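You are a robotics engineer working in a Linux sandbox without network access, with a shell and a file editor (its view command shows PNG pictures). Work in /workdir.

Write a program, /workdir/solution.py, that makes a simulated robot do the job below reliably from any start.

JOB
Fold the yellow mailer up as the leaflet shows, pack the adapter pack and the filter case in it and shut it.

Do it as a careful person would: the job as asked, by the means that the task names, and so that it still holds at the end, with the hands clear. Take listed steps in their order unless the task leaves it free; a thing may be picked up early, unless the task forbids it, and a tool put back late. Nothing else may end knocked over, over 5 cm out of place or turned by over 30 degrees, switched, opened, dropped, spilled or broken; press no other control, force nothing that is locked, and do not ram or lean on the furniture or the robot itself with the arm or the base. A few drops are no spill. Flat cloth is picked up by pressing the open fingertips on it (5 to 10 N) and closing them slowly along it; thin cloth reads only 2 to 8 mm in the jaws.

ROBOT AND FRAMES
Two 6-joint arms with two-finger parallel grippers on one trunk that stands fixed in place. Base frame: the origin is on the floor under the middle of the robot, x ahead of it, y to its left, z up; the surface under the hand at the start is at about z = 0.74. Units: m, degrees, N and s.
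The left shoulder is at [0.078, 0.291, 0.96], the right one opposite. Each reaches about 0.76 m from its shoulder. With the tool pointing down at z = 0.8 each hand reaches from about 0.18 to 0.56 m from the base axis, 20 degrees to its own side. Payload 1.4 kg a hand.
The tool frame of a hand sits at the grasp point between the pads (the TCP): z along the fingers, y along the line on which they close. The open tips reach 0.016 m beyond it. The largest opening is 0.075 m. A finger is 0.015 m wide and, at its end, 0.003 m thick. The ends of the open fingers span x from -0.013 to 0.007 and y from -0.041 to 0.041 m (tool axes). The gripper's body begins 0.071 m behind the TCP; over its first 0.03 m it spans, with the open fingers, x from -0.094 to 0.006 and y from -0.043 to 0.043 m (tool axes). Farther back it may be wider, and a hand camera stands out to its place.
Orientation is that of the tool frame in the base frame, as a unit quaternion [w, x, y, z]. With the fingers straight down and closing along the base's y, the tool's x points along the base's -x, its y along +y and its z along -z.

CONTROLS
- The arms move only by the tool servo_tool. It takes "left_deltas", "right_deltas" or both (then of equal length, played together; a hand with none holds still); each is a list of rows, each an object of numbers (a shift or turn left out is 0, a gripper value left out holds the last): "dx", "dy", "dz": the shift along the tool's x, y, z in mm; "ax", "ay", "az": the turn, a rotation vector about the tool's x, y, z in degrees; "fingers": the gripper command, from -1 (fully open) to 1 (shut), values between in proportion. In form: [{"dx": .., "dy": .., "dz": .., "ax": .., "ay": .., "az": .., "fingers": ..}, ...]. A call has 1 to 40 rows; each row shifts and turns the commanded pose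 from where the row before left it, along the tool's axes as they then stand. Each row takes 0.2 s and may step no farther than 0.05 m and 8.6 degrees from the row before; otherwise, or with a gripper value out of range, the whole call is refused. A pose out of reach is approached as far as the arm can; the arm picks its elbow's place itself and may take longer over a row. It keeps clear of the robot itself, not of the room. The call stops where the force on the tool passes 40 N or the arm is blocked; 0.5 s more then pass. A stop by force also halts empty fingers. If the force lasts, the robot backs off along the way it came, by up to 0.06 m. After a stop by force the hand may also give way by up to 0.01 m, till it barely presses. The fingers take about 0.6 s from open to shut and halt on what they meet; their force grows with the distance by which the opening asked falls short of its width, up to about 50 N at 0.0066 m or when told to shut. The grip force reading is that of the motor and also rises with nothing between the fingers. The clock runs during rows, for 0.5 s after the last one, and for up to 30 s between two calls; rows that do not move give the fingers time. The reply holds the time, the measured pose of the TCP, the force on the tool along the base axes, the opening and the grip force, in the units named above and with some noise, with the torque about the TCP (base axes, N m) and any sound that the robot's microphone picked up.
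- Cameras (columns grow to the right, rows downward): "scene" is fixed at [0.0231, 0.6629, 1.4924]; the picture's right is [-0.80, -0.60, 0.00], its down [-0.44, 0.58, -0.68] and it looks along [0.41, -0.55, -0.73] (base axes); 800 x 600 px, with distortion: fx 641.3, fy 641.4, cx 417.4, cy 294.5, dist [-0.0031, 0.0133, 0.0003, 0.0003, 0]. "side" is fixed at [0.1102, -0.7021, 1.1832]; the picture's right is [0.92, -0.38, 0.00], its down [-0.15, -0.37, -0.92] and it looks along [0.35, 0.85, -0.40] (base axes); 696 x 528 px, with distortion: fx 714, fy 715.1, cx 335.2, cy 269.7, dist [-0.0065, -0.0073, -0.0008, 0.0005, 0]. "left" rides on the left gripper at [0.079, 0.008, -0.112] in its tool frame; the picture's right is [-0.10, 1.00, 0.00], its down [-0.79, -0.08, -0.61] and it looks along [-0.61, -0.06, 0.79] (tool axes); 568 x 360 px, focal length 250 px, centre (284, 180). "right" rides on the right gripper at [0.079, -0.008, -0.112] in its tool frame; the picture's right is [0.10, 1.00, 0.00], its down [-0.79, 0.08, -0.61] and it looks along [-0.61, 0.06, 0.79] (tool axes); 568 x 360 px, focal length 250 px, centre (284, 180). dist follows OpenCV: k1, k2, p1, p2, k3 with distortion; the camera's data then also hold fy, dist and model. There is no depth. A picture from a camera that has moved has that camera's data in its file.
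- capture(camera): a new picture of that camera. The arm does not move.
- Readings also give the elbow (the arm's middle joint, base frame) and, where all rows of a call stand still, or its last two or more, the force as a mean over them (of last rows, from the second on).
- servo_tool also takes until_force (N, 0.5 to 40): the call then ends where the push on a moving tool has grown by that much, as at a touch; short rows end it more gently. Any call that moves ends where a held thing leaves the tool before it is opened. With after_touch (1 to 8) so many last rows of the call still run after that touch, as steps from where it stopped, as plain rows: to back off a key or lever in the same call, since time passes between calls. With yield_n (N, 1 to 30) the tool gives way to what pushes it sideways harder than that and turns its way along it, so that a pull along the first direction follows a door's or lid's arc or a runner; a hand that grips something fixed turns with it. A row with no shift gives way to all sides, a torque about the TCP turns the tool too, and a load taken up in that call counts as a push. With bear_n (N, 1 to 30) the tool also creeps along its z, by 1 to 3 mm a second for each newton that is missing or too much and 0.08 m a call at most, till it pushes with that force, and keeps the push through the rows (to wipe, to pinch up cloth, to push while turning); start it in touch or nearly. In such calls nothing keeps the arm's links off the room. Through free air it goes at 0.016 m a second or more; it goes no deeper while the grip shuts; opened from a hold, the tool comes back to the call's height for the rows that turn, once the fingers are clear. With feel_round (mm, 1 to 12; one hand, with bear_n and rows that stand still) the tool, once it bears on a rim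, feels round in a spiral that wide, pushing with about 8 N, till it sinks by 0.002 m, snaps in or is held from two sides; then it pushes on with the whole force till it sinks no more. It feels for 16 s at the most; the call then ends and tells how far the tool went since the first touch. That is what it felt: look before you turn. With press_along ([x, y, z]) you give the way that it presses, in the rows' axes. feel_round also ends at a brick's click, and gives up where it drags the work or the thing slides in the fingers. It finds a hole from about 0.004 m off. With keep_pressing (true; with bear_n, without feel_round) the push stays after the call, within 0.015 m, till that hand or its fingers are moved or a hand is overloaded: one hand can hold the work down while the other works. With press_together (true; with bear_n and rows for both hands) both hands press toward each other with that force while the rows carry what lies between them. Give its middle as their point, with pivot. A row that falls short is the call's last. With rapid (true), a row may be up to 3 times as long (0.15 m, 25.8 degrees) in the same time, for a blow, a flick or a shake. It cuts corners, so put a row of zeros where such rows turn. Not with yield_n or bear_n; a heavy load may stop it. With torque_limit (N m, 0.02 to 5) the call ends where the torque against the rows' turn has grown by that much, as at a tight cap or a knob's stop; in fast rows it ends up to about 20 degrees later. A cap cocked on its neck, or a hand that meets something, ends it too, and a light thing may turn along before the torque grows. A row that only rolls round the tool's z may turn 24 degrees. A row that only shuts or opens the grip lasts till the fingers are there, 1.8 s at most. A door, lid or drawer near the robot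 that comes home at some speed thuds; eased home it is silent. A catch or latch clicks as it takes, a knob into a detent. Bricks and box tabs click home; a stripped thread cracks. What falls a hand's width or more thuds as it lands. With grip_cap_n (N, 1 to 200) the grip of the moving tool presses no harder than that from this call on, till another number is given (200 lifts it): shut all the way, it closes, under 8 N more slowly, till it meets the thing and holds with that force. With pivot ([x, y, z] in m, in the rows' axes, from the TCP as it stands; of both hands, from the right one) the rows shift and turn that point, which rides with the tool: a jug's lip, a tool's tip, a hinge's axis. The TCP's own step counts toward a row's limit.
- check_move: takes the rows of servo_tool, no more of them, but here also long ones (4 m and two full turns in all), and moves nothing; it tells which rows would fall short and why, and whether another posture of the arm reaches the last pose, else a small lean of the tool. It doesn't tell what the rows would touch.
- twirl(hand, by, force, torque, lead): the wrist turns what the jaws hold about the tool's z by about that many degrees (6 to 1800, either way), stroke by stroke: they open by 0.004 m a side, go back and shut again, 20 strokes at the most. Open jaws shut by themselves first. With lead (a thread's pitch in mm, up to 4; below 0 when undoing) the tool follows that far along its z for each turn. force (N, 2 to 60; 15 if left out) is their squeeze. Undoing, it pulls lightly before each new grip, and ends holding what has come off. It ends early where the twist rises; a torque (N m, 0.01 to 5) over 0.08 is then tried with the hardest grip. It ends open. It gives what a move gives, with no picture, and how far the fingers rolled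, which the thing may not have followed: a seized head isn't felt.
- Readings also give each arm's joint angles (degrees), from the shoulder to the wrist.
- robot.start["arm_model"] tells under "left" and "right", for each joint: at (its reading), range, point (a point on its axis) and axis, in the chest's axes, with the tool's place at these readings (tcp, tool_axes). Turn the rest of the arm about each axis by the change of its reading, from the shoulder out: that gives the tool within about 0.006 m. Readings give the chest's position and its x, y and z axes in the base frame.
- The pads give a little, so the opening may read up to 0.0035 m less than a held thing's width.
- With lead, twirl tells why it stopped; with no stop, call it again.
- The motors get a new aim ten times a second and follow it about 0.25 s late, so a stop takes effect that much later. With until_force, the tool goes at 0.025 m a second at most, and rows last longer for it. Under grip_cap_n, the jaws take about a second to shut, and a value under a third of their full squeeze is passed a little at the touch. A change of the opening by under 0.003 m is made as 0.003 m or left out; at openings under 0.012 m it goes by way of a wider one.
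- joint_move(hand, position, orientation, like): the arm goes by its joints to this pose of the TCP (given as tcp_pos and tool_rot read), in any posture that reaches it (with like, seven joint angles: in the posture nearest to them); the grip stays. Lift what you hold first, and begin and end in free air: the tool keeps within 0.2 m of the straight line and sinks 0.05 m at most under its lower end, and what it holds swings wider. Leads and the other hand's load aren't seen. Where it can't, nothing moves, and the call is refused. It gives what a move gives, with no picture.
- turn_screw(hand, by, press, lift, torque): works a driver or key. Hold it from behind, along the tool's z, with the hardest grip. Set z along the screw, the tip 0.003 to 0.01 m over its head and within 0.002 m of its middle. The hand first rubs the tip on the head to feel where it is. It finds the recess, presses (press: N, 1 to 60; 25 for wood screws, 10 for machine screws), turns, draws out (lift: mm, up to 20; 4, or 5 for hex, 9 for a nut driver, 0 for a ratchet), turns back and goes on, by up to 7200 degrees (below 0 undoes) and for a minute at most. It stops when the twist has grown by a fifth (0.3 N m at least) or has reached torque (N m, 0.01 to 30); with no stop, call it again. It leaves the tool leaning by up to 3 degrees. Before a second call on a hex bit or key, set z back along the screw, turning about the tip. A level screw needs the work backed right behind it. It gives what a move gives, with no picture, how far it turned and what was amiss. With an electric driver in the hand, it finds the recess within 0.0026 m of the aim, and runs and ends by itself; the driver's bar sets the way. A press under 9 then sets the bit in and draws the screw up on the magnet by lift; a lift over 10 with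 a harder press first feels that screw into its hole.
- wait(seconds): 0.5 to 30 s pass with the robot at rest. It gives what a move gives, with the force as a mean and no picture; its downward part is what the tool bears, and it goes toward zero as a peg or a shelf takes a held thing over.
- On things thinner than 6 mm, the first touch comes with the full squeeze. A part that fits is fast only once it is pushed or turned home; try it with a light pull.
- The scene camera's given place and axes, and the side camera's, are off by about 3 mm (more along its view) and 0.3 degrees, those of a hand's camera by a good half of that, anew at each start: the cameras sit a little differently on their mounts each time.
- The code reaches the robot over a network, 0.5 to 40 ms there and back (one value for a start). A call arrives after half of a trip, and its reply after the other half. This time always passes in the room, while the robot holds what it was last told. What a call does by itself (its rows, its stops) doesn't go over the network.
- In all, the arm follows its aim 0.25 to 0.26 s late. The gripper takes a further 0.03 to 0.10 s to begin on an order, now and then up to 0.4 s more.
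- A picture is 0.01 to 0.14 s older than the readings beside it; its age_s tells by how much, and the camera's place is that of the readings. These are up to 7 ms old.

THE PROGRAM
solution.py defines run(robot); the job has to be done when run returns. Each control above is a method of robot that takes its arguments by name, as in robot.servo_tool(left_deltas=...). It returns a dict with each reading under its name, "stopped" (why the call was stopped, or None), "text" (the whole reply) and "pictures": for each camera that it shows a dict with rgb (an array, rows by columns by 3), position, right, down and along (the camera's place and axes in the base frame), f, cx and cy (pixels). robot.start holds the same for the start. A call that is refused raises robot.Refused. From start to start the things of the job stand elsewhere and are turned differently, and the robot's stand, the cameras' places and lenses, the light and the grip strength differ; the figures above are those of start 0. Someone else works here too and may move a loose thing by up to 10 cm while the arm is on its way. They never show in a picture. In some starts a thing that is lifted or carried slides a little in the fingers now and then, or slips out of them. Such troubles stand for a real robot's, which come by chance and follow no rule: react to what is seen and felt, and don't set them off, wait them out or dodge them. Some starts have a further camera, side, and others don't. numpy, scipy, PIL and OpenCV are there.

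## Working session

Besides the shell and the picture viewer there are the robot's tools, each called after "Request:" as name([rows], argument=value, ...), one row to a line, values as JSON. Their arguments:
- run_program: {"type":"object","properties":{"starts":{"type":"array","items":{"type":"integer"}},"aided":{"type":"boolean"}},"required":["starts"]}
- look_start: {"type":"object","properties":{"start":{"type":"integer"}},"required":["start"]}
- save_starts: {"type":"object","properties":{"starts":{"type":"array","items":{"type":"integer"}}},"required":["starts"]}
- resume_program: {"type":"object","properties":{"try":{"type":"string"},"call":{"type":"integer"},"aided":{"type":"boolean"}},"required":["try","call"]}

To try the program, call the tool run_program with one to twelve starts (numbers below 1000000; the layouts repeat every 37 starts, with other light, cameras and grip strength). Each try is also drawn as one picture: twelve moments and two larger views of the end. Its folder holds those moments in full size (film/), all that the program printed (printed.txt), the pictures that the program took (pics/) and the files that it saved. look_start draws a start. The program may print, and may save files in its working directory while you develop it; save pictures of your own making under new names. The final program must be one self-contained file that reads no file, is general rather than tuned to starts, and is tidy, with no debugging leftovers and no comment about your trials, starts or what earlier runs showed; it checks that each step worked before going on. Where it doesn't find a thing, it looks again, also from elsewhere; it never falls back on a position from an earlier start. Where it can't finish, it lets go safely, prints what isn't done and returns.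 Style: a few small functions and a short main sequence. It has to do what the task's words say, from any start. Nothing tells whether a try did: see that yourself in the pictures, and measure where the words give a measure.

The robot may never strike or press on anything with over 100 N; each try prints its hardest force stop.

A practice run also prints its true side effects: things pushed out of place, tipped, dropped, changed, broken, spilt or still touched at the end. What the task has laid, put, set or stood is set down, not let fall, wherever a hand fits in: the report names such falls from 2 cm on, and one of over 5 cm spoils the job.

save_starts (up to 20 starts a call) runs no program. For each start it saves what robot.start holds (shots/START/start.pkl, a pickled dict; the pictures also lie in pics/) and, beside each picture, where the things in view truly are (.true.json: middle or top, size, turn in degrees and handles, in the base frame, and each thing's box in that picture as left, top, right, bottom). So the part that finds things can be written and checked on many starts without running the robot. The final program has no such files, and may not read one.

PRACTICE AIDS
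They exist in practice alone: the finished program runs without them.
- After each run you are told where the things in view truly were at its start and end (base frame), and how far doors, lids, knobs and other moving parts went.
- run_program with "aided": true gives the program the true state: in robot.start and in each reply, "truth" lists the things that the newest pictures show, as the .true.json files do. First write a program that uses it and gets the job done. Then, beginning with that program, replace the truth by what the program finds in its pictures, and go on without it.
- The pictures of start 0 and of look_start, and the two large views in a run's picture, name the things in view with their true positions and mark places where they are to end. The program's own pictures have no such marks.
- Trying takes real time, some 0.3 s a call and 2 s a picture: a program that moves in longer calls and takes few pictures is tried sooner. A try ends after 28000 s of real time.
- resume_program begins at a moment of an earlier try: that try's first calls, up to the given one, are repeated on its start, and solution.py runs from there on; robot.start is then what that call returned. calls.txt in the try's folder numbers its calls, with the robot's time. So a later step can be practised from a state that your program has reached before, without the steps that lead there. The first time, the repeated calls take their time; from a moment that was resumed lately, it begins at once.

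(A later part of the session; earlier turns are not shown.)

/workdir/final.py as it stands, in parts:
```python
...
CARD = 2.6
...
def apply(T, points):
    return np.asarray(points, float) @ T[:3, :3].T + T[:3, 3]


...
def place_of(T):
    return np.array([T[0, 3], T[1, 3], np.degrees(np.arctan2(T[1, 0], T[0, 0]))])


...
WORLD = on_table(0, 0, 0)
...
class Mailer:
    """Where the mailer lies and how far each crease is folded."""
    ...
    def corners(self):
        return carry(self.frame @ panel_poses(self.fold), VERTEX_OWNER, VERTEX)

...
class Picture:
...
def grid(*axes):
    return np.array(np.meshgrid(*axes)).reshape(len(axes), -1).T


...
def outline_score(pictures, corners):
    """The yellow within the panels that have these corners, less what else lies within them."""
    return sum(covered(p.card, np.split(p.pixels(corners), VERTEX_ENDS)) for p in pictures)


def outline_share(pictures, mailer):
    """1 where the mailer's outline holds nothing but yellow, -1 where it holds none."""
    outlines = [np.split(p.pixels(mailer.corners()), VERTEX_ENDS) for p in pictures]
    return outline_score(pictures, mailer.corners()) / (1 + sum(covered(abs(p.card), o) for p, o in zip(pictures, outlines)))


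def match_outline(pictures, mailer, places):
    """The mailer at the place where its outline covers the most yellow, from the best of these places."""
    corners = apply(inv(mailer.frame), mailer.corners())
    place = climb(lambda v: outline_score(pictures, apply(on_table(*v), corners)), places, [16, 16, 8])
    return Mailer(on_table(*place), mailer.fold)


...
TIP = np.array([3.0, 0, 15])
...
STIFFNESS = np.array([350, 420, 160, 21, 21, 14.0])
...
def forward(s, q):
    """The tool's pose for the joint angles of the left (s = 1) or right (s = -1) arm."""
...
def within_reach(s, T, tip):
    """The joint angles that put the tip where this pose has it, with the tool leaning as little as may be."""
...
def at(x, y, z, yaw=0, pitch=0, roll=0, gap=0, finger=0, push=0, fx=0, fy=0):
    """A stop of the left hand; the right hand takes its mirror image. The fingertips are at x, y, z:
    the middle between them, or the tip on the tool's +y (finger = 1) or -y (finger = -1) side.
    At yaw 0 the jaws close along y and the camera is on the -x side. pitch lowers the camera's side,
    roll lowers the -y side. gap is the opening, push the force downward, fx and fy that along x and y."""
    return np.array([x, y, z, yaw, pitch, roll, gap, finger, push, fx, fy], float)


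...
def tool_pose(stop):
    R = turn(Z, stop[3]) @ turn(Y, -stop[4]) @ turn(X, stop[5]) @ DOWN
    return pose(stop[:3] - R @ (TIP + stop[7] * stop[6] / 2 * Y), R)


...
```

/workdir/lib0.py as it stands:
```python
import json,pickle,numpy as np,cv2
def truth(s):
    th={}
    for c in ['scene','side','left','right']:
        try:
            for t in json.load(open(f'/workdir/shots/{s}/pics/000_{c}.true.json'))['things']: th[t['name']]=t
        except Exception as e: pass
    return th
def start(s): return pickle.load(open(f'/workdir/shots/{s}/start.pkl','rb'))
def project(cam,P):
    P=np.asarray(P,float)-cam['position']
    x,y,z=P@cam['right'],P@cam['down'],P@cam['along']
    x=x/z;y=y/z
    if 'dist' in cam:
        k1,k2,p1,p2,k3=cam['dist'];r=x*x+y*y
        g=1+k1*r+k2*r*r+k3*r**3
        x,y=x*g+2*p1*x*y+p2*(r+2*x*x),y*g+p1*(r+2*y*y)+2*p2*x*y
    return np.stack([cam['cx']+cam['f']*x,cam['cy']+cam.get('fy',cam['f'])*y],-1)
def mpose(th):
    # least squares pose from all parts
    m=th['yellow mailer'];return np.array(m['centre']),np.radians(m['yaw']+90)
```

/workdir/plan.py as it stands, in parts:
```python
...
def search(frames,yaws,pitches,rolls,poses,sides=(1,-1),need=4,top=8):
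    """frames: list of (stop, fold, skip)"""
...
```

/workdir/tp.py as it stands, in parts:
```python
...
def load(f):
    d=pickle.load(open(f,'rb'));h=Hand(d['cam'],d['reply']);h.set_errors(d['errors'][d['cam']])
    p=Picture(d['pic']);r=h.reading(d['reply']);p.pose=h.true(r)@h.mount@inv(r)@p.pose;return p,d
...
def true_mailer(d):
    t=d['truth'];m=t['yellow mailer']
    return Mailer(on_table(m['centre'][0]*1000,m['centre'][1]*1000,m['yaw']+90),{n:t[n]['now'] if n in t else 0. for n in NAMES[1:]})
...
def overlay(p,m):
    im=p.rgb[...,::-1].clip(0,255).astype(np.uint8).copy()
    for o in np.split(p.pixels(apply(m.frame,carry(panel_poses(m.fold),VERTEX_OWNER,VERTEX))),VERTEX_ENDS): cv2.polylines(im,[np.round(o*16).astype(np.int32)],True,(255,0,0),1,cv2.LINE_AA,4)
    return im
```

```bash
cd /workdir; for s in 5 9; do echo == $s; awk '/ACT fold the tuck flap/{p=1} p' runs/078_start$s/log.txt | cut -c1-190 | head -75 | grep -vE "capture"; done
```

```text
== 5
ACT fold the tuck flap 1
236 fold_tuck:1339 R[55,48,200][-1,0,2]w40F[-2,-3,0]   
237 fold_tuck:1340 R[56,47,199][0,-1,2]w2F[-1,-2,1]  lid=2 
238 fold_tuck:1341 R[56,48,198][1,-3,15]w2F[5,3,6]  bw=90 lid=1 tf=0 M=(395,153,14,1,0) fil=(400,120,752,105,0) 
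239 fold_tuck:1342 R[55,48,158][-3,-1,19]w2F[-4,0,6]  lid=3 tf=114 M=(397,151,17,10,10) ada=(384,188,762,108,10) fil=(405,119,761,107,10) 
240 fold_tuck:1343 wait lid=2 M=(397,151,17,10,9) ada=(384,188,762,108,9) fil=(405,119,761,107,9) 
241 fold_tuck:1345 R[41,48,182][-2,0,1]w30F[3,1,-3]  lid=-1 tf=67 M=(401,153,14,0,0) ada=(389,190,752,106,0) fil=(406,120,751,105,0) 
242 fold_tuck:1347 R[42,128,183][-1,-2,1]w30F[3,2,-1]   
243 survey:754 L[-48,173,170][-1,1,0]w0F[-2,0,0] R[-63,168,170][-1,0,0]w0F[1,3,0]  liw=96 
  seen 0.44 0.77 [398.4 156.3  14. ] [-2.6  3.3  0. ] lid=0/-1 tf=68/67 llw=0/0 rlw=-2/0
MARK (5, 'fold the tuck flap') call 245 t=507.1 real=1151
ACT fold the left lid wing 1
246 fold_wing:1359 L[87,173,122][-1,3,-2]w0F[-2,-2,1] R[31,12,183][-2,2,3]w50F[-4,-4,2]   
247 fold_wing:1360 R[31,11,182][-2,1,1]w2F[0,-1,0]  lid=0 tf=71 M=(404,153,14,1,1) ada=(391,190,752,106,1) fil=(408,120,752,105,1) 
248 fold_wing:1361 R[50,12,179][8,-6,27]w2F[-3,-2,6]  lid=-1 tf=73 M=(404,153,14,5,5) ada=(392,190,757,105,5) fil=(409,120,757,105,5) 
249 fold_wing:1362 L[86,121,120][-1,3,-4]w0F[4,3,-1]   
250 fold_wing:1363 L[47,46,129][-5,3,-4]w0F[-6,1,2]  lid=-3 tf=74 llw=140 M=(408,149,13,5,4) ada=(396,186,757,104,4) fil=(412,116,756,104,4) 
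251 fold_wing:1364 wait lid=-2 ada=(396,186,756,104,4) fil=(413,116,756,104,4) 
252 fold_wing:1365 L[32,152,133][-1,2,0]w0F[-2,-3,2]  lid=-3 llw=83 
253 fold_wing:1367 R[32,11,182][-1,1,1]w50F[1,2,-1]  lid=-1 tf=67 M=(408,150,13,0,0) ada=(396,187,752,104,0) fil=(412,117,751,104,0) 
254 fold_wing:1368 R[-6,31,194][0,2,0]w50F[3,4,-2]   
255 survey:754 L[-50,173,169][-1,1,-1]w0F[2,-1,1] R[-62,168,171][-1,0,1]w0F[4,4,0]   
  seen 0.44 0.76 [403.9 154.   13.1] [-4.1  4.   0.1] lid=0/-1 tf=69/67 llw=86/83 rlw=-2/0
MARK (5, 'fold the left lid wing') call 257 t=541.4 real=1244
ACT fold the right lid wing 1
258 fold_wing:1359 L[31,10,178][-1,0,-2]w50F[-3,1,2] R[88,171,126][-1,1,3]w0F[-5,-1,0]   
259 fold_wing:1360 L[32,9,179][0,-1,0]w2F[-2,0,2]  lid=0 tf=73 fil=(412,116,751,104,0) 
260 fold_wing:1361 L[49,10,179][8,-8,24]w2F[1,-1,3]  lid=-1 tf=74 M=(408,150,13,5,5) ada=(396,187,757,104,5) fil=(412,117,757,103,5) 
261 fold_wing:1362 R[89,117,126][0,1,2]w0F[-11,-2,0]   
262 fold_wing:1363 R[46,45,133][-6,2,-1]w0F[-7,-5,1]  lid=-3 tf=75 rlw=149 M=(408,152,13,4,4) ada=(396,189,756,105,4) fil=(413,119,756,104,4) 
263 fold_wing:1364 wait M=(408,152,14,4,4) 
264 fold_wing:1365 R[32,150,134][0,0,1]w0F[2,1,0]  rlw=89 fil=(413,119,755,104,4) 
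265 fold_wing:1367 L[31,12,179][-1,2,-1]w50F[0,0,0]  lid=-1 tf=67 M=(407,152,14,0,0) ada=(395,189,752,105,0) fil=(411,119,751,104,0) 
266 fold_wing:1368 L[-7,29,190][0,0,-2]w50F[3,0,-2]   
267 survey:754 L[-53,173,169][-2,2,-1]w0F[1,1,0] R[-59,170,170][-1,2,0]w0F[2,1,0]   
  seen 0.49 0.75 [403.5 155.5  13.6] [-3.5  3.5 -0.4] lid=-1/-1 tf=70/67 llw=85/83 rlw=90/89
MARK (5, 'fold the right lid wing') call 269 t=575.9 real=1335
MARK (6, 'fold_lid_flaps') call 269 t=575.9 real=1335
ACT shut the lid 1
270 shut_lid:1398 L[54,-45,201][2,0,-1]w48F[-8,3,-3] R[73,111,46][0,1,0]w0F[3,1,0]   
271 shut_lid:1400 R[65,61,46][0,1,0]w0F[5,2,-3]   
272 shut_lid:1401 L[50,-43,163][-4,1,0]w48F[6,-3,4]  lid=0 tf=112 M=(407,152,14,1,0) 
273 shut_lid:1402 L[41,-44,161][-3,0,0]w29F[3,-2,3]  lid=2 tf=115 M=(407,152,14,0,0) 
274 shut_lid:1405 L[0,-43,143][4,0,3]w29F[2,-2,5]  bw=91 lid=26 tf=117 fil=(412,119,751,104,0) 
275 shut_lid:1405 L[-5,-44,134][15,-2,14]w30F[4,-1,7]  lid=30 tf=127 lwt=92 llw=84 fil=(411,119,751,104,0) 
276 shut_lid:1405 L[-3,-45,127][27,-4,30]w35F[1,3,17]  lid=31 tf=136 lwt=95 
277 shut_lid:1405 L[-30,-42,82][0,0,2]w37F[-3,0,4]  lid=67 tf=115 llw=88 M=(408,153,14,0,0) ada=(395,190,752,105,0) fil=(412,119,751,104,0) 
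278 shut_lid:1407 L[-36,-42,76][7,1,4]w34F[0,0,2]  lid=76 tf=101 M=(407,153,14,1,0) ada=(394,189,752,106,0) fil=(412,119,751,105,0) 
  !STOP 278 shut_lid stopped in row 4 (left hand): the held thing left the tool; the commanded pose is now the measured o
279 shut_lid:1407 L[-38,-43,74][5,0,2]w34F[-3,3,3] R[65,61,46][0,1,0]w0F[5,2,-2]  lid=77 tf=100 M=(407,153,14,0,0) fil=(411,119,751,105,0) 
280 shut_lid:1407 L[-45,-43,70][5,-2,1]w42F[-3,2,3]  lid=84 tf=96 M=(407,152,14,0,0) ada=(393,189,752,105,0) fil=(411,118,751,104,0) 
281 shut_lid:1407 L[-49,-43,62][5,-2,0]w54F[-2,2,2]  fw=89 lid=91 tf=88 ada=(394,189,752,106,0) fil=(412,118,751,105,0) 
282 shut_lid:1407 L[-50,-43,62][8,-4,2]w54F[4,-2,6]   
283 shut_lid:1408 wait  
284 shut_lid:1410 L[-53,-42,141][-2,2,-3]w54F[-1,1,-3] R[77,137,71][1,-3,1]w0F[-11,-3,2]   
285 survey:754 L[-51,170,169][0,-1,-1]w0F[-1,0,-1] R[-59,169,169][0,1,-1]w0F[2,2,1]  liw=86 
  seen 0.41 0.68 [403.1 156.3  14.5] [-3.9  4.3  0.5] lid=57/91 tf=91/88 llw=82/88 rlw=110/89
ACT shut the lid 2
288 shut_lid:1398 L[-33,-42,212][0,0,-2]w48F[-2,4,-1] R[73,112,50][-1,2,4]w0F[1,0,0]   
289 shut_lid:1400 R[65,61,45][0,1,-1]w0F[-11,-4,3]   
290 shut_lid:1401 L[-21,-43,110][-2,0,0]w48F[0,-1,2]   
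291 shut_lid:1402 L[-26,-44,103][-1,0,-1]w32F[1,-2,0]   
292 shut_lid:1405 L[-31,-43,96][-1,-1,0]w32F[0,0,1]   
293 shut_lid:1405 L[-32,-43,80][-2,-1,1]w35F[1,1,2]   
294 shut_lid:1407 L[-43,-43,73][0,0,1]w35F[-2,2,1]   
295 shut_lid:1407 L[-50,-42,70][-1,0,1]w42F[-3,1,1]   
296 shut_lid:1407 L[-55,-42,63][0,-1,1]w55F[-3,3,1]   
== 9
ACT fold the tuck flap 1
257 fold_tuck:1339 R[56,52,195][0,4,-2]w41F[-3,-2,0]   
258 fold_tuck:1340 R[56,51,195][0,3,-3]w2F[0,0,0]  tf=-1 M=(395,140,9,0,0) ada=(392,175,752,100,0) 
259 fold_tuck:1341 R[57,51,193][4,-1,10]w2F[3,2,7]  lid=0 tf=0 M=(395,141,9,1,0) fil=(403,107,752,100,0) 
260 fold_tuck:1342 R[58,50,160][0,1,21]w2F[-2,0,8]  bw=90 lid=3 tf=111 M=(399,140,14,8,8) ada=(395,174,759,104,8) fil=(410,107,759,104,8) 
261 fold_tuck:1343 wait lid=2 tf=112 M=(400,140,14,8,7) ada=(395,174,759,104,7) fil=(411,107,758,104,7) 
262 fold_tuck:1345 R[45,49,181][2,1,0]w30F[2,0,-1]  lid=-1 tf=66 M=(401,142,11,0,0) ada=(397,176,752,102,0) fil=(409,108,751,101,0) 
263 fold_tuck:1347 R[44,131,181][2,1,-1]w30F[4,3,-3]   
264 survey:754 L[-56,169,169][-1,-1,-1]w0F[-1,0,0] R[-55,171,171][0,1,1]w0F[3,2,1]   
  seen 0.38 0.72 [396.4 140.9  10.5] [-4.6 -1.1 -0.5] lid=-1/-1 tf=68/66 llw=0/0 rlw=-1/0
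MARK (5, 'fold the tuck flap') call 266 t=557.1 real=1232
ACT fold the left lid wing 1
267 fold_wing:1359 L[85,172,124][-3,2,0]w0F[-5,-4,1] R[40,10,182][6,0,2]w50F[-4,-6,1]   
268 fold_wing:1360 R[40,10,181][6,0,0]w2F[-2,0,0]  lid=0 tf=69 M=(407,143,11,1,1) ada=(402,176,753,101,1) fil=(413,108,752,101,1) 
269 fold_wing:1361 R[54,11,177][12,-7,24]w2F[-1,-2,5]  lid=-1 tf=71 M=(406,141,12,4,4) ada=(402,175,755,102,4) fil=(414,107,755,102,4) 
270 fold_wing:1362 L[86,119,124][-2,1,0]w0F[7,4,-2]  M=(406,141,12,4,3) ada=(402,175,755,102,3) fil=(414,107,755,102,3) 
271 fold_wing:1363 L[47,45,131][-6,1,-2]w0F[-5,2,0]  lid=-3 tf=72 llw=138 M=(411,136,10,3,3) ada=(407,169,754,100,3) fil=(417,102,754,100,3) 
272 fold_wing:1364 wait llw=139 M=(411,136,10,3,2) ada=(408,169,754,100,2) fil=(417,101,754,100,2) 
273 fold_wing:1365 L[32,151,134][0,1,1]w0F[-3,-2,0]  llw=83 
274 fold_wing:1367 R[36,13,180][3,3,-1]w50F[1,2,-1]  lid=2 tf=66 M=(411,136,10,0,0) ada=(407,169,752,100,0) fil=(417,102,751,100,0) 
275 fold_wing:1368 R[-1,31,192][5,2,-1]w50F[2,3,-2]   
276 survey:754 L[-55,171,171][0,1,1]w0F[3,0,0] R[-54,172,170][1,2,0]w0F[2,3,1]   
  seen 0.40 0.71 [407.  137.2   9.1] [-4.   1.2 -0.9] lid=1/2 tf=69/66 llw=86/83 rlw=-1/0
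MARK (5, 'fold the left lid wing') call 278 t=592.6 real=1327
ACT fold the right lid wing 1
279 fold_wing:1359 L[29,14,180][-1,4,1]w50F[-2,0,2] R[89,176,122][1,6,-2]w0F[-5,0,-1]   
280 fold_wing:1360 L[29,13,181][-1,3,1]w2F[-1,0,0]  lid=1 tf=72 M=(411,136,10,1,0) ada=(408,170,752,100,0) fil=(417,102,752,100,0) 
281 fold_wing:1361 L[50,13,179][9,-4,24]w2F[0,0,2]  lid=-1 tf=74 M=(411,136,10,6,6) ada=(408,169,757,101,6) fil=(418,101,757,101,6) 
282 fold_wing:1362 R[90,121,123][1,4,0]w0F[-5,-2,-1]   
283 fold_wing:1363 R[50,48,129][-2,4,-5]w0F[-7,-4,1]  rlw=155 M=(411,137,11,6,5) ada=(408,171,757,101,5) fil=(419,103,757,101,5) 
284 fold_wing:1364 wait M=(412,138,11,6,5) 
285 fold_wing:1365 R[34,153,131][2,3,-2]w0F[2,1,-1]  tf=75 rlw=92 
286 fold_wing:1367 L[31,11,181][-1,1,1]w50F[1,0,-2]  tf=66 M=(412,138,11,0,0) ada=(407,171,752,101,0) fil=(418,103,751,101,0) 
287 fold_wing:1368 L[-10,30,194][-3,1,2]w50F[-1,1,2]   
288 survey:754 L[-56,172,172][-1,2,2]w0F[0,0,1] R[-56,173,169][-1,3,-1]w0F[3,3,1]   
  seen 0.45 0.69 [406.7 138.9  11.1] [-5.3  0.9  0.1] lid=-1/-1 tf=69/66 llw=84/83 rlw=95/92
MARK (5, 'fold the right lid wing') call 290 t=626.5 real=1409
MARK (6, 'fold_lid_flaps') call 290 t=626.5 real=1409
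ACT shut the lid 1
291 shut_lid:1398 L[51,-44,203][-1,1,2]w48F[-7,4,-2] R[75,112,45][1,2,-1]w0F[-8,-2,0]   
292 shut_lid:1400 R[68,64,46][3,4,0]w0F[-11,-5,3]   
293 shut_lid:1401 L[50,-42,166][-5,3,4]w49F[5,-2,3]  lid=0 tf=109 M=(412,138,11,1,0) fil=(418,103,752,101,0) 
294 shut_lid:1402 L[43,-43,165][-1,1,4]w30F[3,-1,5]  lid=1 tf=113 M=(412,138,11,0,0) ada=(408,171,752,101,0) fil=(418,103,751,101,0) 
295 shut_lid:1405 L[-2,-42,144][2,0,5]w30F[5,-4,3]  bw=91 lid=26 tf=117 
296 shut_lid:1405 L[-4,-43,136][16,-1,16]w30F[-1,4,9]  lid=30 tf=127 lwt=91 
297 shut_lid:1405 L[-2,-45,129][27,-3,32]w35F[1,3,17]  lid=31 tf=137 lwt=95 llw=84 
298 shut_lid:1405 L[-22,-44,88][8,-3,9]w36F[0,0,4]  lid=61 tf=126 llw=88 M=(414,139,12,0,0) ada=(409,172,752,103,0) fil=(421,104,751,102,0) 
299 shut_lid:1407 L[-31,-44,80][12,-1,8]w34F[2,0,4]  lid=72 tf=116 M=(412,138,13,0,0) ada=(407,171,752,103,0) fil=(420,102,751,102,0) 
300 shut_lid:1407 L[-40,-43,73][9,-2,4]w42F[0,1,2]  lid=82 tf=97 M=(410,138,12,0,0) ada=(405,171,752,102,0) fil=(418,102,751,102,0) 
301 shut_lid:1407 L[-45,-43,65][10,-1,3]w55F[-2,0,3]  fw=89 lid=90 tf=89 M=(411,138,12,0,0) ada=(406,171,752,103,0) fil=(419,102,751,102,0) 
302 shut_lid:1407 L[-47,-42,63][11,-3,4]w55F[-3,2,6]  lid=91 tf=88 M=(410,138,12,0,0) ada=(406,171,752,102,0) 
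303 shut_lid:1408 wait  
304 shut_lid:1410 L[-48,-42,146][3,3,1]w54F[-3,3,-2] R[78,144,70][2,4,0]w0F[12,4,-3]   
305 survey:754 L[-55,170,170][0,0,0]w0F[-1,1,2] R[-55,172,170][0,2,0]w0F[2,2,1]  liw=85 
  seen 0.40 0.84 [407.  137.8  12.5] [-3.  -0.2  0.5] lid=92/91 tf=84/88 llw=65/88 rlw=95/92
MARK (6, 'shut the lid') call 307 t=663.9 real=1496
MARK (7, 'shut') call 307 t=663.9 real=1496
```

```bash
cd /workdir; python - <<'E'
import glob,re
for f in sorted(glob.glob('runs/07*/log.txt')):
    L=open(f).read().split('\n');out=[]
    for side in 'lr':
        k=side+'lw';cur=None
        for i,l in enumerate(L):
            if l.startswith('ACT fold the '+('left' if side=='l' else 'right')+' lid wing'):
                vals=[];M=[]
                for m in L[i+1:]:
                    if m.startswith('  seen'):
                        out.append(f"{k} peak {max(vals) if vals else 0} "+re.search(k+r'=(\S+)',m)[1]);break
                    vals+=[int(x) for x in re.findall(k+r'=(\d+)',m)]
    fin=[l for l in L if l.startswith('  seen') and 'llw' in l]
    if out: print(f[5:-8],out,re.findall(r'[lr]lw=\S+',fin[-2]) if len(fin)>1 else '')
E
```

```text
073_start22 ['llw peak 152 92/91', 'rlw peak 150 90/90'] ['llw=93/91', 'rlw=90/90']
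073_start6 ['llw peak 151 92/90', 'rlw peak 149 90/89'] ['llw=92/90', 'rlw=90/89']
073_start8 ['llw peak 140 85/83', 'llw peak 152 93/91', 'rlw peak 155 95/92'] ['llw=120/91', 'rlw=118/96']
074_start25 ['llw peak 150 89/89', 'rlw peak 152 91/90'] ['llw=90/89', 'rlw=91/90']
078_start1 ['llw peak 146 89/87', 'rlw peak 152 91/90'] ['llw=88/87', 'rlw=91/90']
078_start12 ['llw peak 159 97/94', 'rlw peak 153 93/91'] ['llw=97/94', 'rlw=93/91']
078_start14 ['llw peak 156 95/93', 'rlw peak 157 95/94'] ['llw=95/93', 'rlw=95/94']
078_start24 ['llw peak 144 86/86', 'rlw peak 151 91/90'] ['llw=86/85', 'rlw=91/90']
078_start29 ['llw peak 152 92/90', 'rlw peak 158 95/94'] ['llw=80/90', 'rlw=111/94']
078_start35 ['llw peak 142 86/85', 'rlw peak 157 95/93'] ['llw=82/89', 'rlw=112/93']
078_start36 ['llw peak 144 88/86', 'rlw peak 157 96/93'] ['llw=88/86', 'rlw=96/93']
078_start5 ['llw peak 140 86/83', 'rlw peak 149 90/89'] ['llw=82/88', 'rlw=110/89']
078_start7 ['llw peak 145 88/86', 'rlw peak 151 91/90'] ['llw=88/86', 'rlw=91/90']
078_start9 ['llw peak 139 86/83', 'rlw peak 155 95/92'] ['llw=84/83', 'rlw=95/92']
```

```bash
cd /workdir; python - <<'E'
import glob,re
for f in sorted(glob.glob('runs/07[3-8]*/log.txt')):
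    L=open(f).read().split('\n');M=None;out=[]
    for i,l in enumerate(L):
        m=re.search(r'M=\(([^)]*)\)',l)
        if m: new=[int(x) for x in m[1].split(',')[:3]]
        if ' drag:' in l and ' drag:' in L[i-1] and ' drag:' in L[i+1]:
            out.append(f"   {M}->{new} "+' '.join(re.findall(r'[LR]\[\S+',l)))
        if m: M=new
    print(f[5:-8],len(out));print('\n'.join(out[:7]))
E
```

```text
073_start22 4
   [467, 64, 69]->[433, 100, 67] L[28,59,3][-12,-46,12]w0F[4,-4,11]
   [432, 101, 67]->[438, 89, 27] L[84,4,5][-13,28,2]w0F[-4,1,14] R[-89,-2,2][21,28,11]w0F[6,-1,8]
   [437, 89, 27]->[438, 88, 14] L[34,88,4][-33,15,1]w0F[-9,0,16] R[-42,85,2][43,7,13]w0F[6,0,11]
   [438, 88, 14]->[390, 130, 11] L[-47,71,2][30,-33,10]w0F[3,-4,10]
073_start4 8
   [325, 137, -61]->[325, 137, -61] L[1,8,2][-22,-40,-2]w0F[-12,1,31]
   [325, 137, -61]->[325, 137, -61] L[1,8,2][-24,-39,-2]w0F[-14,1,32]
   [325, 137, -61]->[325, 137, -61] L[-1,7,3][-24,-40,-1]w0F[-13,1,26]
   [326, 137, -61]->[326, 137, -61] L[0,8,3][-24,-40,-1]w0F[-13,1,27]
   [326, 137, -61]->[335, 134, -19] L[-87,1,2][14,52,3]w0F[6,9,16] R[96,-5,2][7,36,1]w0F[-7,-8,16]
   [335, 134, -19]->[340, 132, -1] L[-51,76,2][52,25,5]w0F[5,6,16] R[56,80,2][-28,27,1]w0F[-10,-8,16]
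   [340, 132, -1]->[343, 132, 5] L[-14,94,2][55,3,6]w0F[5,3,13] R[17,95,3][-30,8,2]w0F[-6,-2,14]
073_start6 1
   [401, 219, 3]->[402, 219, 9] L[-20,94,1][42,5,5]w0F[4,2,10] R[19,96,2][-19,3,4]w0F[-8,-5,10]
073_start8 3
   [346, 73, 1]->[345, 100, 0] L[-3,48,3][18,-29,9]w0F[1,-5,10]
   [345, 100, 0]->[346, 99, 8] L[-26,92,2][39,-4,7]w0F[5,2,10] R[42,88,4][-2,1,2]w0F[-4,-2,2]
   [346, 99, 8]->[355, 130, 7] L[20,49,3][8,-26,7]w0F[-1,-6,13]
074_start2 3
   [417, 47, -4]->[411, 104, -7] L[-12,73,3][11,-25,7]w0F[2,-7,14]
   [411, 104, -7]->[407, 102, 8] L[-43,84,2][29,5,3]w0F[6,3,14] R[54,80,2][-14,7,5]w0F[-6,-5,5]
   [407, 102, 8]->[398, 138, 6] L[-5,48,3][12,-26,5]w0F[3,-6,14]
074_start24 3
   [452, 284, -8]->[431, 266, -8] L[-29,-32,2][28,16,3]w0F[5,4,14]
   [431, 266, -8]->[433, 270, 9] L[-41,85,2][34,15,2]w0F[6,2,15] R[45,84,1][-14,-3,8]w0F[-5,-3,11]
   [433, 270, 10]->[408, 264, 10] L[-41,-4,2][42,-6,2]w0F[7,2,16]
074_start25 7
   [400, 303, -130]->[398, 270, -132] L[35,29,3][-9,-13,3]w0F[-2,4,10]
   [398, 270, -132]->[397, 277, -96] L[-17,-91,1][-36,12,0]w0F[5,4,15] R[7,-90,2][5,11,9]w0F[-3,-4,12]
   [397, 277, -96]->[398, 285, -73] L[-72,-49,1][-28,46,-1]w0F[7,5,16] R[60,-60,2][-2,19,9]w0F[-8,-8,16]
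   [397, 285, -72]->[398, 291, -39] L[-88,-25,1][-10,44,0]w0F[5,5,16] R[81,-36,2][-8,11,10]w0F[-8,-8,14]
   [398, 291, -39]->[399, 213, -36] L[64,-77,3][-14,9,4]w0F[4,3,7]
   [399, 213, -36]->[400, 215, -1] L[-86,32,1][19,31,0]w0F[5,4,17] R[92,27,3][-8,14,6]w0F[-7,-5,11]
   [400, 215, 0]->[399, 215, 6] L[-23,92,1][36,7,0]w0F[7,2,16] R[22,97,2][-27,7,6]w0F[-8,-4,11]
074_start29 0

074_start33 3
   [301, 151, 71]->[347, 139, 73] L[7,-58,3][-1,27,3]w0F[-5,2,8]
   [347, 139, 73]->[344, 141, 26] L[93,-16,4][-1,28,4]w0F[-5,2,7] R[-89,-10,2][11,22,5]w0F[7,-2,13]
   [344, 141, 26]->[341, 142, 11] L[48,83,3][-25,16,3]w0F[-6,0,7] R[-43,83,2][28,1,6]w0F[7,0,11]
074_start35 5
   [454, 49, -31]->[432, 103, -32] L[-63,48,2][30,-12,5]w0F[2,-4,14]
   [435, 106, -12]->[432, 106, -7] L[-38,82,1][45,15,1]w0F[7,4,15] R[45,76,14][-34,14,17]w0F[-8,-3,23]
   [434, 107, -5]->[432, 106, -1] L[-29,89,1][40,8,2]w0F[8,4,12] R[41,76,19][-24,0,22]w0F[-2,-1,29]
   [432, 106, -1]->[430, 105, 7] L[-30,90,1][31,2,2]w0F[5,3,15] R[29,90,5][-28,9,9]w0F[-12,-5,12]
   [430, 105, 8]->[403, 137, 6] L[-33,47,2][23,-26,4]w0F[5,-5,12]
074_start4 4
   [317, 136, -61]->[355, 137, -62] L[19,40,4][-14,-22,4]w0F[-6,0,9]
   [359, 127, -24]->[368, 124, -3] L[-61,63,1][37,23,0]w0F[11,4,22] R[80,51,3][-14,17,6]w0F[-7,-5,10]
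   [368, 124, -3]->[368, 123, 4] L[-32,90,1][32,5,1]w0F[9,4,24] R[34,89,3][-26,10,6]w0F[2,3,10]
   [368, 123, 4]->[369, 122, 7] L[-16,94,1][31,-1,1]w0F[9,3,25] R[15,93,3][-27,4,6]w0F[1,4,8]
074_start8 3
   [346, 73, 1]->[344, 101, 1] L[-2,45,3][9,-26,5]w0F[1,-7,12]
   [344, 101, 1]->[340, 98, 11] L[-29,91,3][26,0,2]w0F[6,3,14] R[37,91,2][-16,8,4]w0F[-1,-1,6]
   [340, 98, 11]->[353, 138, 10] L[29,50,3][-7,-15,5]w0F[0,-5,10]
076_start24 0

077_start35 0

078_start1 5
   [320, 228, -23]->[358, 250, -26] L[51,69,3][-5,-5,1]w0F[0,-1,4]
   [358, 250, -26]->[356, 250, 4] L[-84,47,2][22,24,2]w0F[4,1,10] R[85,46,3][-8,7,6]w0F[-6,-6,8]
   [356, 251, 4]->[355, 250, 11] L[-23,93,2][33,6,2]w0F[6,3,10] R[25,94,3][-12,0,6]w0F[-7,-6,6]
   [355, 250, 11]->[361, 250, 11] L[80,-17,3][-1,1,2]w0F[-6,-1,2]
   [361, 250, 11]->[386, 250, 12] L[69,-16,3][-7,1,1]w0F[-4,-1,4]
078_start12 2
   [411, 13, 7]->[397, 126, 3] L[0,149,3][14,-27,5]w0F[2,-7,14]
   [397, 126, 3]->[399, 126, 8] L[-19,93,2][37,0,4]w0F[7,2,14] R[21,95,3][-24,9,5]w0F[-6,-3,8]
078_start14 3
   [306, 61, 26]->[344, 108, 25] L[74,34,5][-17,-8,5]w0F[-4,-3,16]
   [344, 108, 25]->[345, 109, 12] L[39,88,5][-28,19,2]w0F[-10,-1,10] R[-39,84,1][32,1,5]w0F[3,-1,12]
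   [345, 109, 11]->[345, 134, 11] L[6,38,4][7,-32,5]w0F[0,-7,14]
078_start15 0

078_start24 3
   [452, 284, -8]->[428, 268, -8] L[-42,-35,3][36,14,4]w0F[5,2,12]
   [428, 268, -8]->[429, 273, 11] L[-45,83,3][35,15,4]w0F[6,2,11] R[49,83,2][-8,-5,9]w0F[-8,-5,10]
   [429, 273, 11]->[408, 265, 10] L[-41,-8,2][40,-3,4]w0F[7,2,15]
078_start29 4
   [458, 245, 72]->[438, 235, 71] L[-23,28,2][18,-36,5]w0F[7,1,12]
   [438, 235, 71]->[445, 225, 34] L[87,-8,4][-8,28,4]w0F[-8,1,10] R[-89,-14,1][17,20,10]w0F[0,-4,6]
   [445, 225, 34]->[450, 226, 13] L[61,71,4][-21,14,3]w0F[-6,1,8] R[-60,70,0][33,4,13]w0F[7,2,10]
   [450, 226, 13]->[432, 198, 14] L[-35,-32,3][23,14,6]w0F[6,4,13]
078_start31 10
   [318, 261, 34]->[323, 260, 34] L[52,-48,2][-1,2,0]w0F[-4,0,1]
   [323, 260, 34]->[328, 260, 34] L[51,-44,3][0,-1,1]w0F[-1,0,1]
   [328, 260, 34]->[291, 260, 29] L[84,56,2][-4,4,0]w0F[-4,0,3] R[-65,66,1][24,3,8]w0F[2,-4,8]
   [291, 260, 29]->[297, 259, 29] L[85,-56,3][0,0,0]w0F[-2,0,0]
   [297, 259, 29]->[299, 259, 29] L[81,-52,3][1,-1,1]w0F[-2,0,2]
   [299, 259, 29]->[300, 259, 29] L[78,-51,3][0,0,1]w0F[-3,1,2]
   [300, 259, 29]->[304, 259, 29] L[77,-49,3][-1,0,0]w0F[-2,-1,1]
078_start35 4
   [454, 49, -31]->[436, 101, -32] L[-58,46,2][37,-13,6]w0F[3,-5,13]
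   [436, 102, -32]->[435, 106, 6] L[-94,19,5][12,5,6]w0F[4,0,3] R[90,22,3][-7,9,5]w0F[-6,-4,6]
   [435, 106, 6]->[392, 144, 4] L[-48,52,4][20,-20,6]w0F[5,-3,8]
   [391, 145, 4]->[394, 144, 7] L[-10,94,1][42,0,2]w0F[7,2,16] R[19,94,2][-23,6,4]w0F[-9,-4,8]
078_start36 5
   [461, 185, 54]->[445, 177, 54] L[-28,16,2][24,-28,6]w0F[6,1,14]
   [445, 177, 54]->[450, 176, 20] L[88,25,4][-12,20,3]w0F[-6,0,9] R[-88,26,1][18,14,7]w0F[7,2,8]
   [451, 176, 20]->[454, 176, 10] L[30,90,3][-25,9,2]w0F[-12,-2,9] R[-31,88,0][29,-4,10]w0F[8,4,10]
   [454, 176, 10]->[413, 158, 9] L[-74,-19,2][34,-5,5]w0F[7,1,13]
   [413, 158, 9]->[401, 151, 9] L[-26,-7,3][33,-2,5]w0F[6,2,13]
078_start5 2
   [488, 282, 10]->[409, 179, 13] L[-136,-133,2][13,9,4]w0F[1,3,7]
   [409, 179, 13]->[396, 151, 14] L[-29,-35,2][11,12,4]w0F[2,4,7]
078_start7 4
   [469, 296, -15]->[417, 238, -13] L[-55,-109,2][19,17,5]w0F[3,4,11]
   [416, 237, -13]->[403, 221, -12] L[-17,-31,2][19,19,4]w0F[5,5,12]
   [403, 221, -12]->[399, 219, 1] L[-52,76,1][37,17,3]w0F[6,3,12] R[61,76,2][-11,5,5]w0F[-6,-6,6]
   [399, 219, 1]->[399, 219, 7] L[-23,91,1][40,6,3]w0F[7,2,12] R[28,92,2][-17,2,4]w0F[-8,-5,9]
078_start9 2
   [389, 179, -8]->[389, 177, 3] L[-39,84,1][39,11,2]w0F[6,3,12] R[40,89,2][-25,15,4]w0F[0,3,11]
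   [389, 177, 4]->[391, 178, 8] L[-13,93,1][40,1,2]w0F[9,2,13] R[15,97,2][-25,8,4]w0F[-1,4,9]
```

```bash
cd /workdir; cat > t_cmp.py <<'E'
from tp import *
def comp(s,stop):
    m=np.array([1,s,1,s,1,s,1,s,1,1,s]);q=within_reach(s,WORLD@tool_pose(stop*m),TIP)
    J=(np.array([apply(forward(s,q+0.01*e),TIP) for e in np.eye(6)])-apply(forward(s,q),TIP))/np.radians(.01)/1000
    return J.T@np.diag(1/STIFFNESS)@J*1000,q
np.set_printoptions(precision=2)
for s,x,y in((1,320,260),(1,390,140),(1,480,50),(1,300,350),(1,420,300),(-1,400,-50),(-1,330,-170),(-1,450,50)):
    C,q=comp(s,at(x,y,CARD,-65,9,-4));print(s,x,y,C.ravel(),q.round())
E
python t_cmp.py
```

```text
1 320 260 [ 4.68 -0.45  0.29 -0.45  1.95  0.01  0.29  0.01  0.28] [ 10.  24. 132.  22.  80. -55.]
1 390 140 [ 4.09 -0.91  0.4  -0.91  2.49 -0.19  0.4  -0.19  0.5 ] [ 26.  40. 104.  32.  81. -39.]
1 480 50 [ 3.67 -0.69  0.43 -0.69  2.75 -0.27  0.43 -0.27  0.86] [ 31.  66.  53.  56.  82. -34.]
1 300 350 [4.74 0.47 0.23 0.47 1.91 0.15 0.23 0.15 0.25] [ -9.  21. 137.  24.  80. -74.]
1 420 300 [ 4.58 -0.02  0.39 -0.02  2.04  0.08  0.39  0.08  0.49] [  2.  39. 105.  36.  80. -64.]
-1 400 -50 [3.27 0.81 0.35 0.81 3.15 0.44 0.35 0.44 0.86] [ 45.  64.  56.  53.  83. -20.]
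-1 330 -170 [2.95 0.6  0.44 0.6  3.45 0.93 0.44 0.93 1.13] [59. 73. 40. 53. 85. -6.]
-1 450 50 [3.69 0.8  0.43 0.8  2.78 0.3  0.43 0.3  0.78] [ 33.  58.  68.  48.  82. -32.]
```

```bash
cd /workdir; ls runs/078_start15/*.pkl; cat > t_f15.py <<'E'
from tp import *
def ld(n):
    d=pickle.load(open(f'runs/078_start15/pic{n:03d}.pkl','rb'));return Picture(d['pic']),d
places = grid(range(250, 650, 50), range(-200, 500, 50), range(0, 360, 20))
ims=[]
for ns in((2,3),(5,6,7,8),(10,11,12,13)):
    P=[ld(n)[0] for n in ns];d=ld(ns[0])[1];T=true_mailer(d)
    m=match_outline(P,Mailer(WORLD),places);print(place_of(m.frame),outline_share(P,m),outline_score(P,m.corners()),place_of(T.frame),outline_share(P,T),outline_score(P,T.corners()),[round(outline_share([p],T),2) for p in P])
    if len(ns)==2:
        ims=[np.hstack([cv2.resize(overlay(p,m),(600,450)) for p in P]),np.hstack([cv2.resize(cv2.cvtColor(np.uint8(p.card*127+127),8),(600,450)) for p in P])]
cv2.imwrite('v/f15.png',np.vstack(ims))
E
python t_f15.py
```

```text
runs/078_start15/pic002.pkl
runs/078_start15/pic003.pkl
runs/078_start15/pic005.pkl
runs/078_start15/pic006.pkl
runs/078_start15/pic007.pkl
runs/078_start15/pic008.pkl
runs/078_start15/pic010.pkl
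runs/078_start15/pic011.pkl
runs/078_start15/pic012.pkl
runs/078_start15/pic013.pkl
[438. -48.  64.] 0.3193222969477496 2469.0 [417.  52. -56.] 0.37807351077313056 2983.0 [0.55, 0.16]
[426.  46. -57.] 0.25533384497313893 3327.0 [417.  52. -56.] 0.24881298820646347 3249.0 [0.67, 0.15, -0.38, 0.32]
[422.  50. -56.] 0.1476435935198822 2005.0000000000002 [417.  52. -56.] 0.14902250092216898 2020.0000000000005 [0.68, 0.14, -0.66, -0.17]
```

View /workdir/v/f15.png

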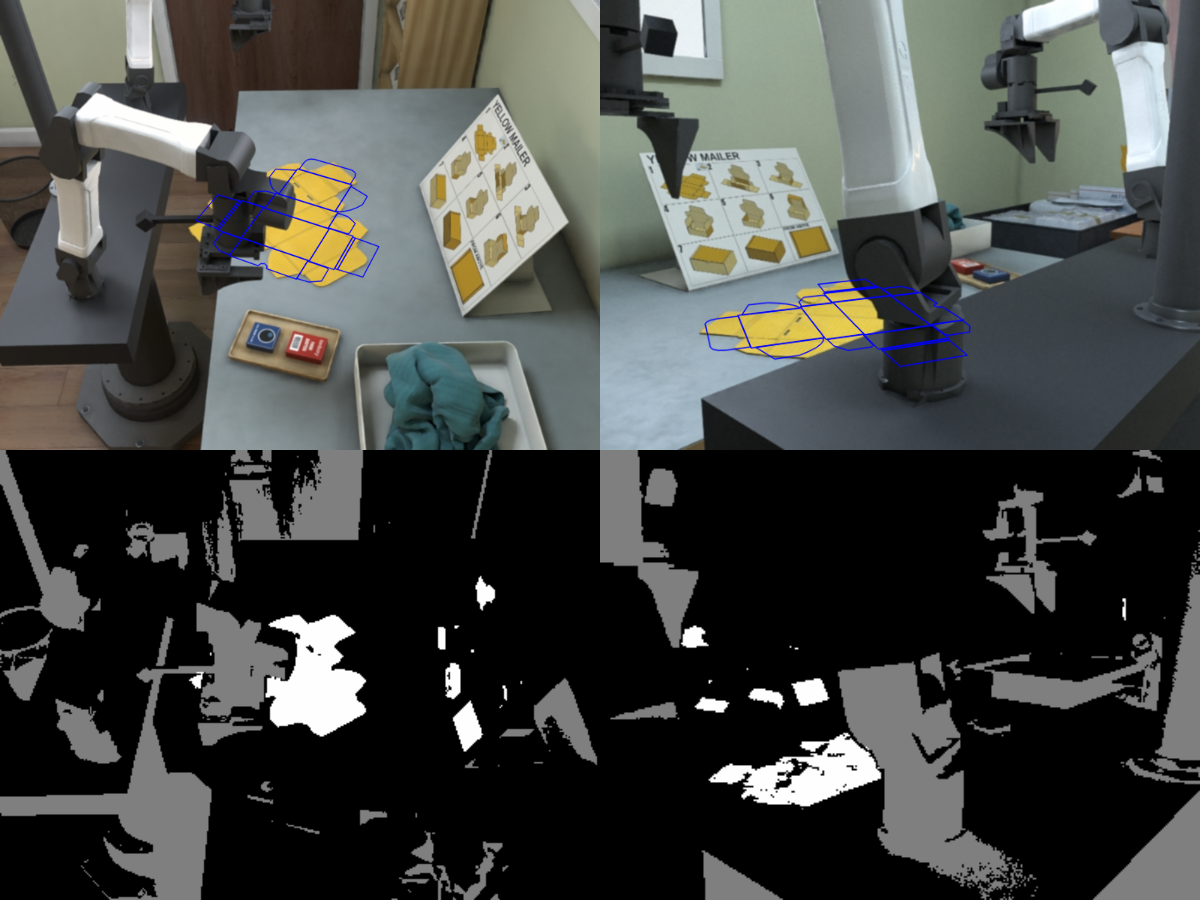

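```bash
cd /workdir; cat > t_f15b.py <<'E'
from tp import *
def ld(n):
    d=pickle.load(open(f'runs/078_start15/pic{n:03d}.pkl','rb'));return Picture(d['pic']),d
ims=[]
for n in(7,8,12,13):
    p,d=ld(n);T=true_mailer(d)
    ims.append(np.hstack([overlay(p,T),cv2.applyColorMap(np.uint8((p.yellow*200).clip(0,255)),cv2.COLORMAP_JET)]))
    m=(p.yellow>0.4)&(p.chroma>60)
    print(n,np.percentile(p.yellow[m],[5,25,50,75,95]).round(2).tolist())
cv2.imwrite('v/f15.png',cv2.resize(np.vstack(ims),None,fx=.8,fy=.8))
p,d=ld(3);m=np.zeros(p.yellow.shape,bool);m[345:400,150:320]=1;m&=p.yellow>.4;print(np.percentile(p.yellow[m],[5,25,50,75,95]).round(2).tolist(),p.rgb[m].mean(0))
E
python t_f15b.py
```

```text
7 [0.51, 0.6, 0.62, 0.63, 0.65]
8 [0.53, 0.63, 0.65, 0.66, 0.69]
12 [0.51, 0.59, 0.61, 0.63, 0.71]
13 [0.52, 0.6, 0.63, 0.65, 0.75]
[0.57, 0.62, 0.64, 0.65, 0.67] [217.8 193.7  81.2]
```

View /workdir/v/f15.png

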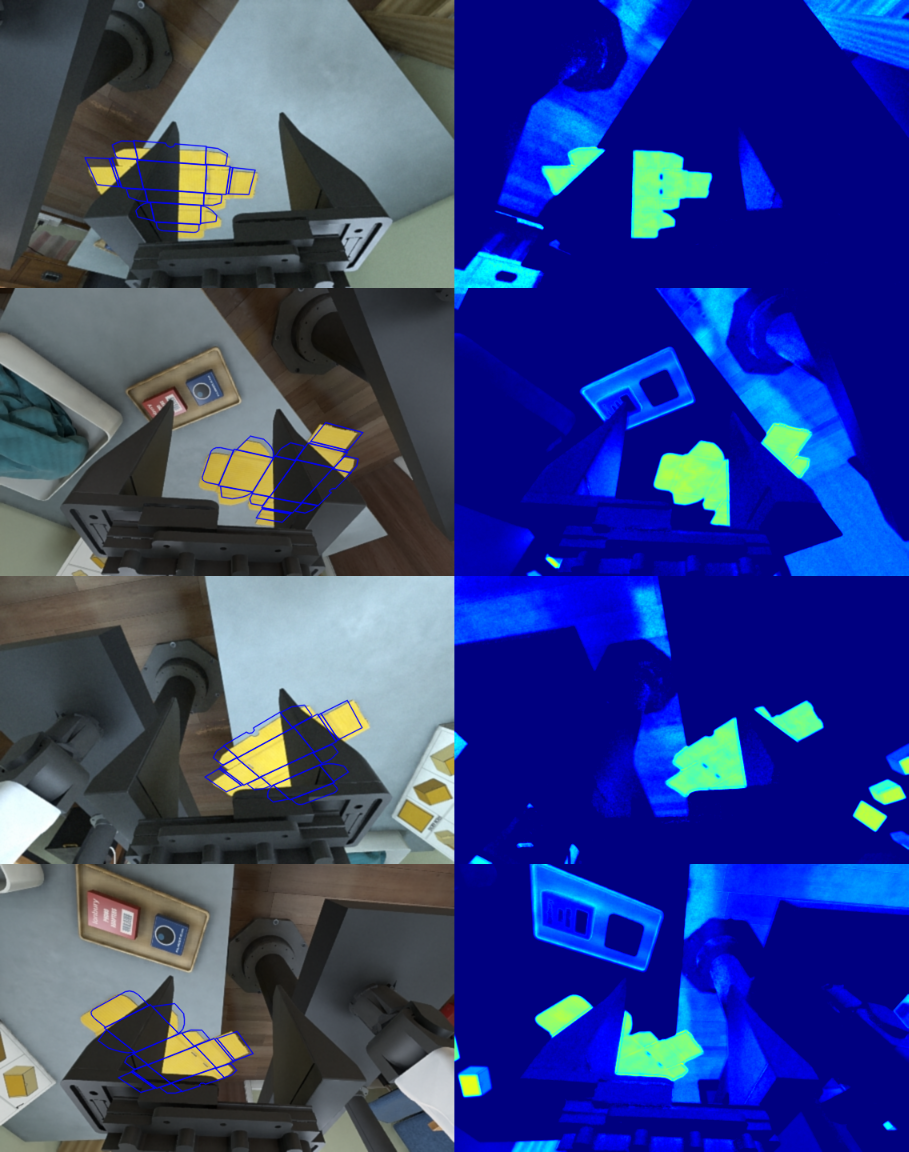

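```bash
cd /workdir; ls shots | sort -n | tr '\n' ' '; ls shots/15 shots/15/pics; cat t_col.py; cat shots/15/pics/*scene.true.json | head -c 1200
```

```text
0 1 2 3 4 5 6 7 8 9 10 11 12 13 14 15 16 17 18 19 20 21 22 23 24 25 26 27 28 29 30 31 32 33 34 35 36 shots/15:
pics
start.pkl

shots/15/pics:
000_left.json
000_left.png
000_left.true.json
000_right.json
000_right.png
000_right.true.json
000_scene.json
000_scene.png
000_scene.true.json
000_side.json
000_side.png
000_side.true.json
from tp import *
import lib0,os
out={k:[] for k in GOODS};crops=[]
for n in sorted(map(int,os.listdir('shots'))):
    s=pickle.load(open(f'shots/{n}/start.pkl','rb'));t=lib0.truth(n)
    for cam,d in s['pictures'].items():
        p=Picture(d)
        for k,((L,W,H),_) in GOODS.items():
            if k not in t: continue
            T=on_table(t[k]['centre'][0]*1000,t[k]['centre'][1]*1000,t[k]['yaw']+90)
            P=apply(T,grid(np.linspace(-.4,.4,12)*L,np.linspace(-.4,.4,12)*W,[21.]))
            if cam in('left','right') or apply(inv(p.pose),P)[:,2].min()<50: continue
            px=p.pixels(P);c=np.stack([sample(c,px) for c in cv2.split(p.rgb)],-1)
            if np.isnan(c).any(): continue
            key=(c[:,0]-c[:,1]) if k[0]=='a' else c[:,2]-c[:,0]
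            m=np.median(c[key>=np.median(key)],0)
            if key.max()>15: out[k].append((n,cam,m))
for k,v in out.items():
    M=np.array([x[2] for x in v]);print(k,len(M))
    for name,q in (('r/g',M[:,0]/M[:,1]),('b/g',M[:,2]/M[:,1]),('b/r',M[:,2]/M[:,0]),('max',M.max(1))): print(' ',name,np.round(np.percentile(q,[0,5,25,50,75,95,100]),2).tolist())
p,d=load('runs/071_start2/pic218.pkl');print(p.rgb[65:75,150:156].mean((0,1)),p.rgb[108:112,140:146].mean((0,1)),p.rgb[20:40,430:440].mean((0,1)))
{"time_s": 0.0, "things": [{"name": "yellow mailer", "centre": [0.417, 0.052, 0.741], "size": [0.176, 0.113, 0.003], "yaw": -146.0, "tilt": 0, "foot_top_z": [0.74, 0.743], "box": [311, 238, 425, 311]}, {"name": "adapter pack", "centre": [0.485, -0.379, 0.753], "size": [0.052, 0.072, 0.018], "yaw": -107.0, "tilt": 0, "foot_top_z": [0.744, 0.762], "box": [380, 441, 437, 487]}, {"name": "yellow mailer inside", "top": [0.419, 0.048, 0.743], "size": [0.132, 0.086], "yaw": -146.0}, {"name": "filter case", "centre": [0.399, -0.352, 0.752], "size": [0.056, 0.056, 0.017], "yaw": -107.0, "tilt": 0, "foot_top_z": [0.744, 0.761], "box": [328, 429, 374, 471]}, {"name": "yellow mailer left front ear", "centre": [0.461, 0.184, 0.741], "handles": [[0.479, 0.192, 0.741]], "moves": "turns", "axis": [0.56, -0.83, 0.0], "pivot": [0.439, 0.172, 0.741], "now": -0.0, "shut_open": [90.0, 0.0], "box": [373, 218, 409, 239]}, {"name": "goods tray", "centre": [0.442, -0.366, 0.746], "size": [0.12, 0.2, 0.013], "yaw": -107.0, "tilt": 0, "foot_top_z": [0.74, 0.753], "box": [310, 412, 454, 509]}, {"name": "yellow mailer front wall", "centre": [0.369, 0.124, 0.741], "moves": "turns", "axis": [0.83, 0.56, 0.0], "p
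```

Request:
save_starts(starts=[9000,9001,9002,9003,9004,9005,9006,9007,9008,9009,9010,9011,9012,9013,9014,9015,9016,9017,9018,9019])

```text
shots/9000: start.pkl, pics/000_scene.true.json, pics/000_right.true.json, pics/000_left.true.json, pics/000_side.true.json
shots/9001: start.pkl, pics/000_scene.true.json, pics/000_right.true.json, pics/000_left.true.json, pics/000_side.true.json
shots/9002: start.pkl, pics/000_scene.true.json, pics/000_right.true.json, pics/000_left.true.json, pics/000_side.true.json
shots/9003: start.pkl, pics/000_scene.true.json, pics/000_right.true.json, pics/000_left.true.json, pics/000_side.true.json
shots/9004: start.pkl, pics/000_scene.true.json, pics/000_right.true.json, pics/000_left.true.json, pics/000_side.true.json
shots/9005: start.pkl, pics/000_scene.true.json, pics/000_right.true.json, pics/000_left.true.json, pics/000_side.true.json
shots/9006: start.pkl, pics/000_scene.true.json, pics/000_right.true.json, pics/000_left.true.json, pics/000_side.true.json
shots/9007: start.pkl, pics/000_scene.true.json, pics/000_right.true.json, pics/000_left.true.json, pics/000_side.true.json
shots/9008: start.pkl, pics/000_scene.true.json, pics/000_right.true.json, pics/000_left.true.json, pics/000_side.true.json
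shots/9009: start.pkl, pics/000_scene.true.json, pics/000_right.true.json, pics/000_left.true.json, pics/000_side.true.json
shots/9010: start.pkl, pics/000_scene.true.json, pics/000_right.true.json, pics/000_left.true.json, pics/000_side.true.json
shots/9011: start.pkl, pics/000_scene.true.json, pics/000_right.true.json, pics/000_left.true.json, pics/000_side.true.json
shots/9012: start.pkl, pics/000_scene.true.json, pics/000_right.true.json, pics/000_left.true.json, pics/000_side.true.json
shots/9013: start.pkl, pics/000_scene.true.json, pics/000_right.true.json, pics/000_left.true.json, pics/000_side.true.json
shots/9014: start.pkl, pics/000_scene.true.json, pics/000_right.true.json, pics/000_left.true.json, pics/000_side.true.json
shots/9015: start.pkl, pics/000_scene.true.json, pics/000_right.true.json, pics/000_left.true.json, pics/000_side.true.json
shots/9016: start.pkl, pics/000_scene.true.json, pics/000_right.true.json, pics/000_left.true.json, pics/000_side.true.json
shots/9017: start.pkl, pics/000_scene.true.json, pics/000_right.true.json, pics/000_left.true.json, pics/000_side.true.json
shots/9018: start.pkl, pics/000_scene.true.json, pics/000_right.true.json, pics/000_left.true.json, pics/000_side.true.json
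shots/9019: start.pkl, pics/000_scene.true.json, pics/000_right.true.json, pics/000_left.true.json, pics/000_side.true.json
```

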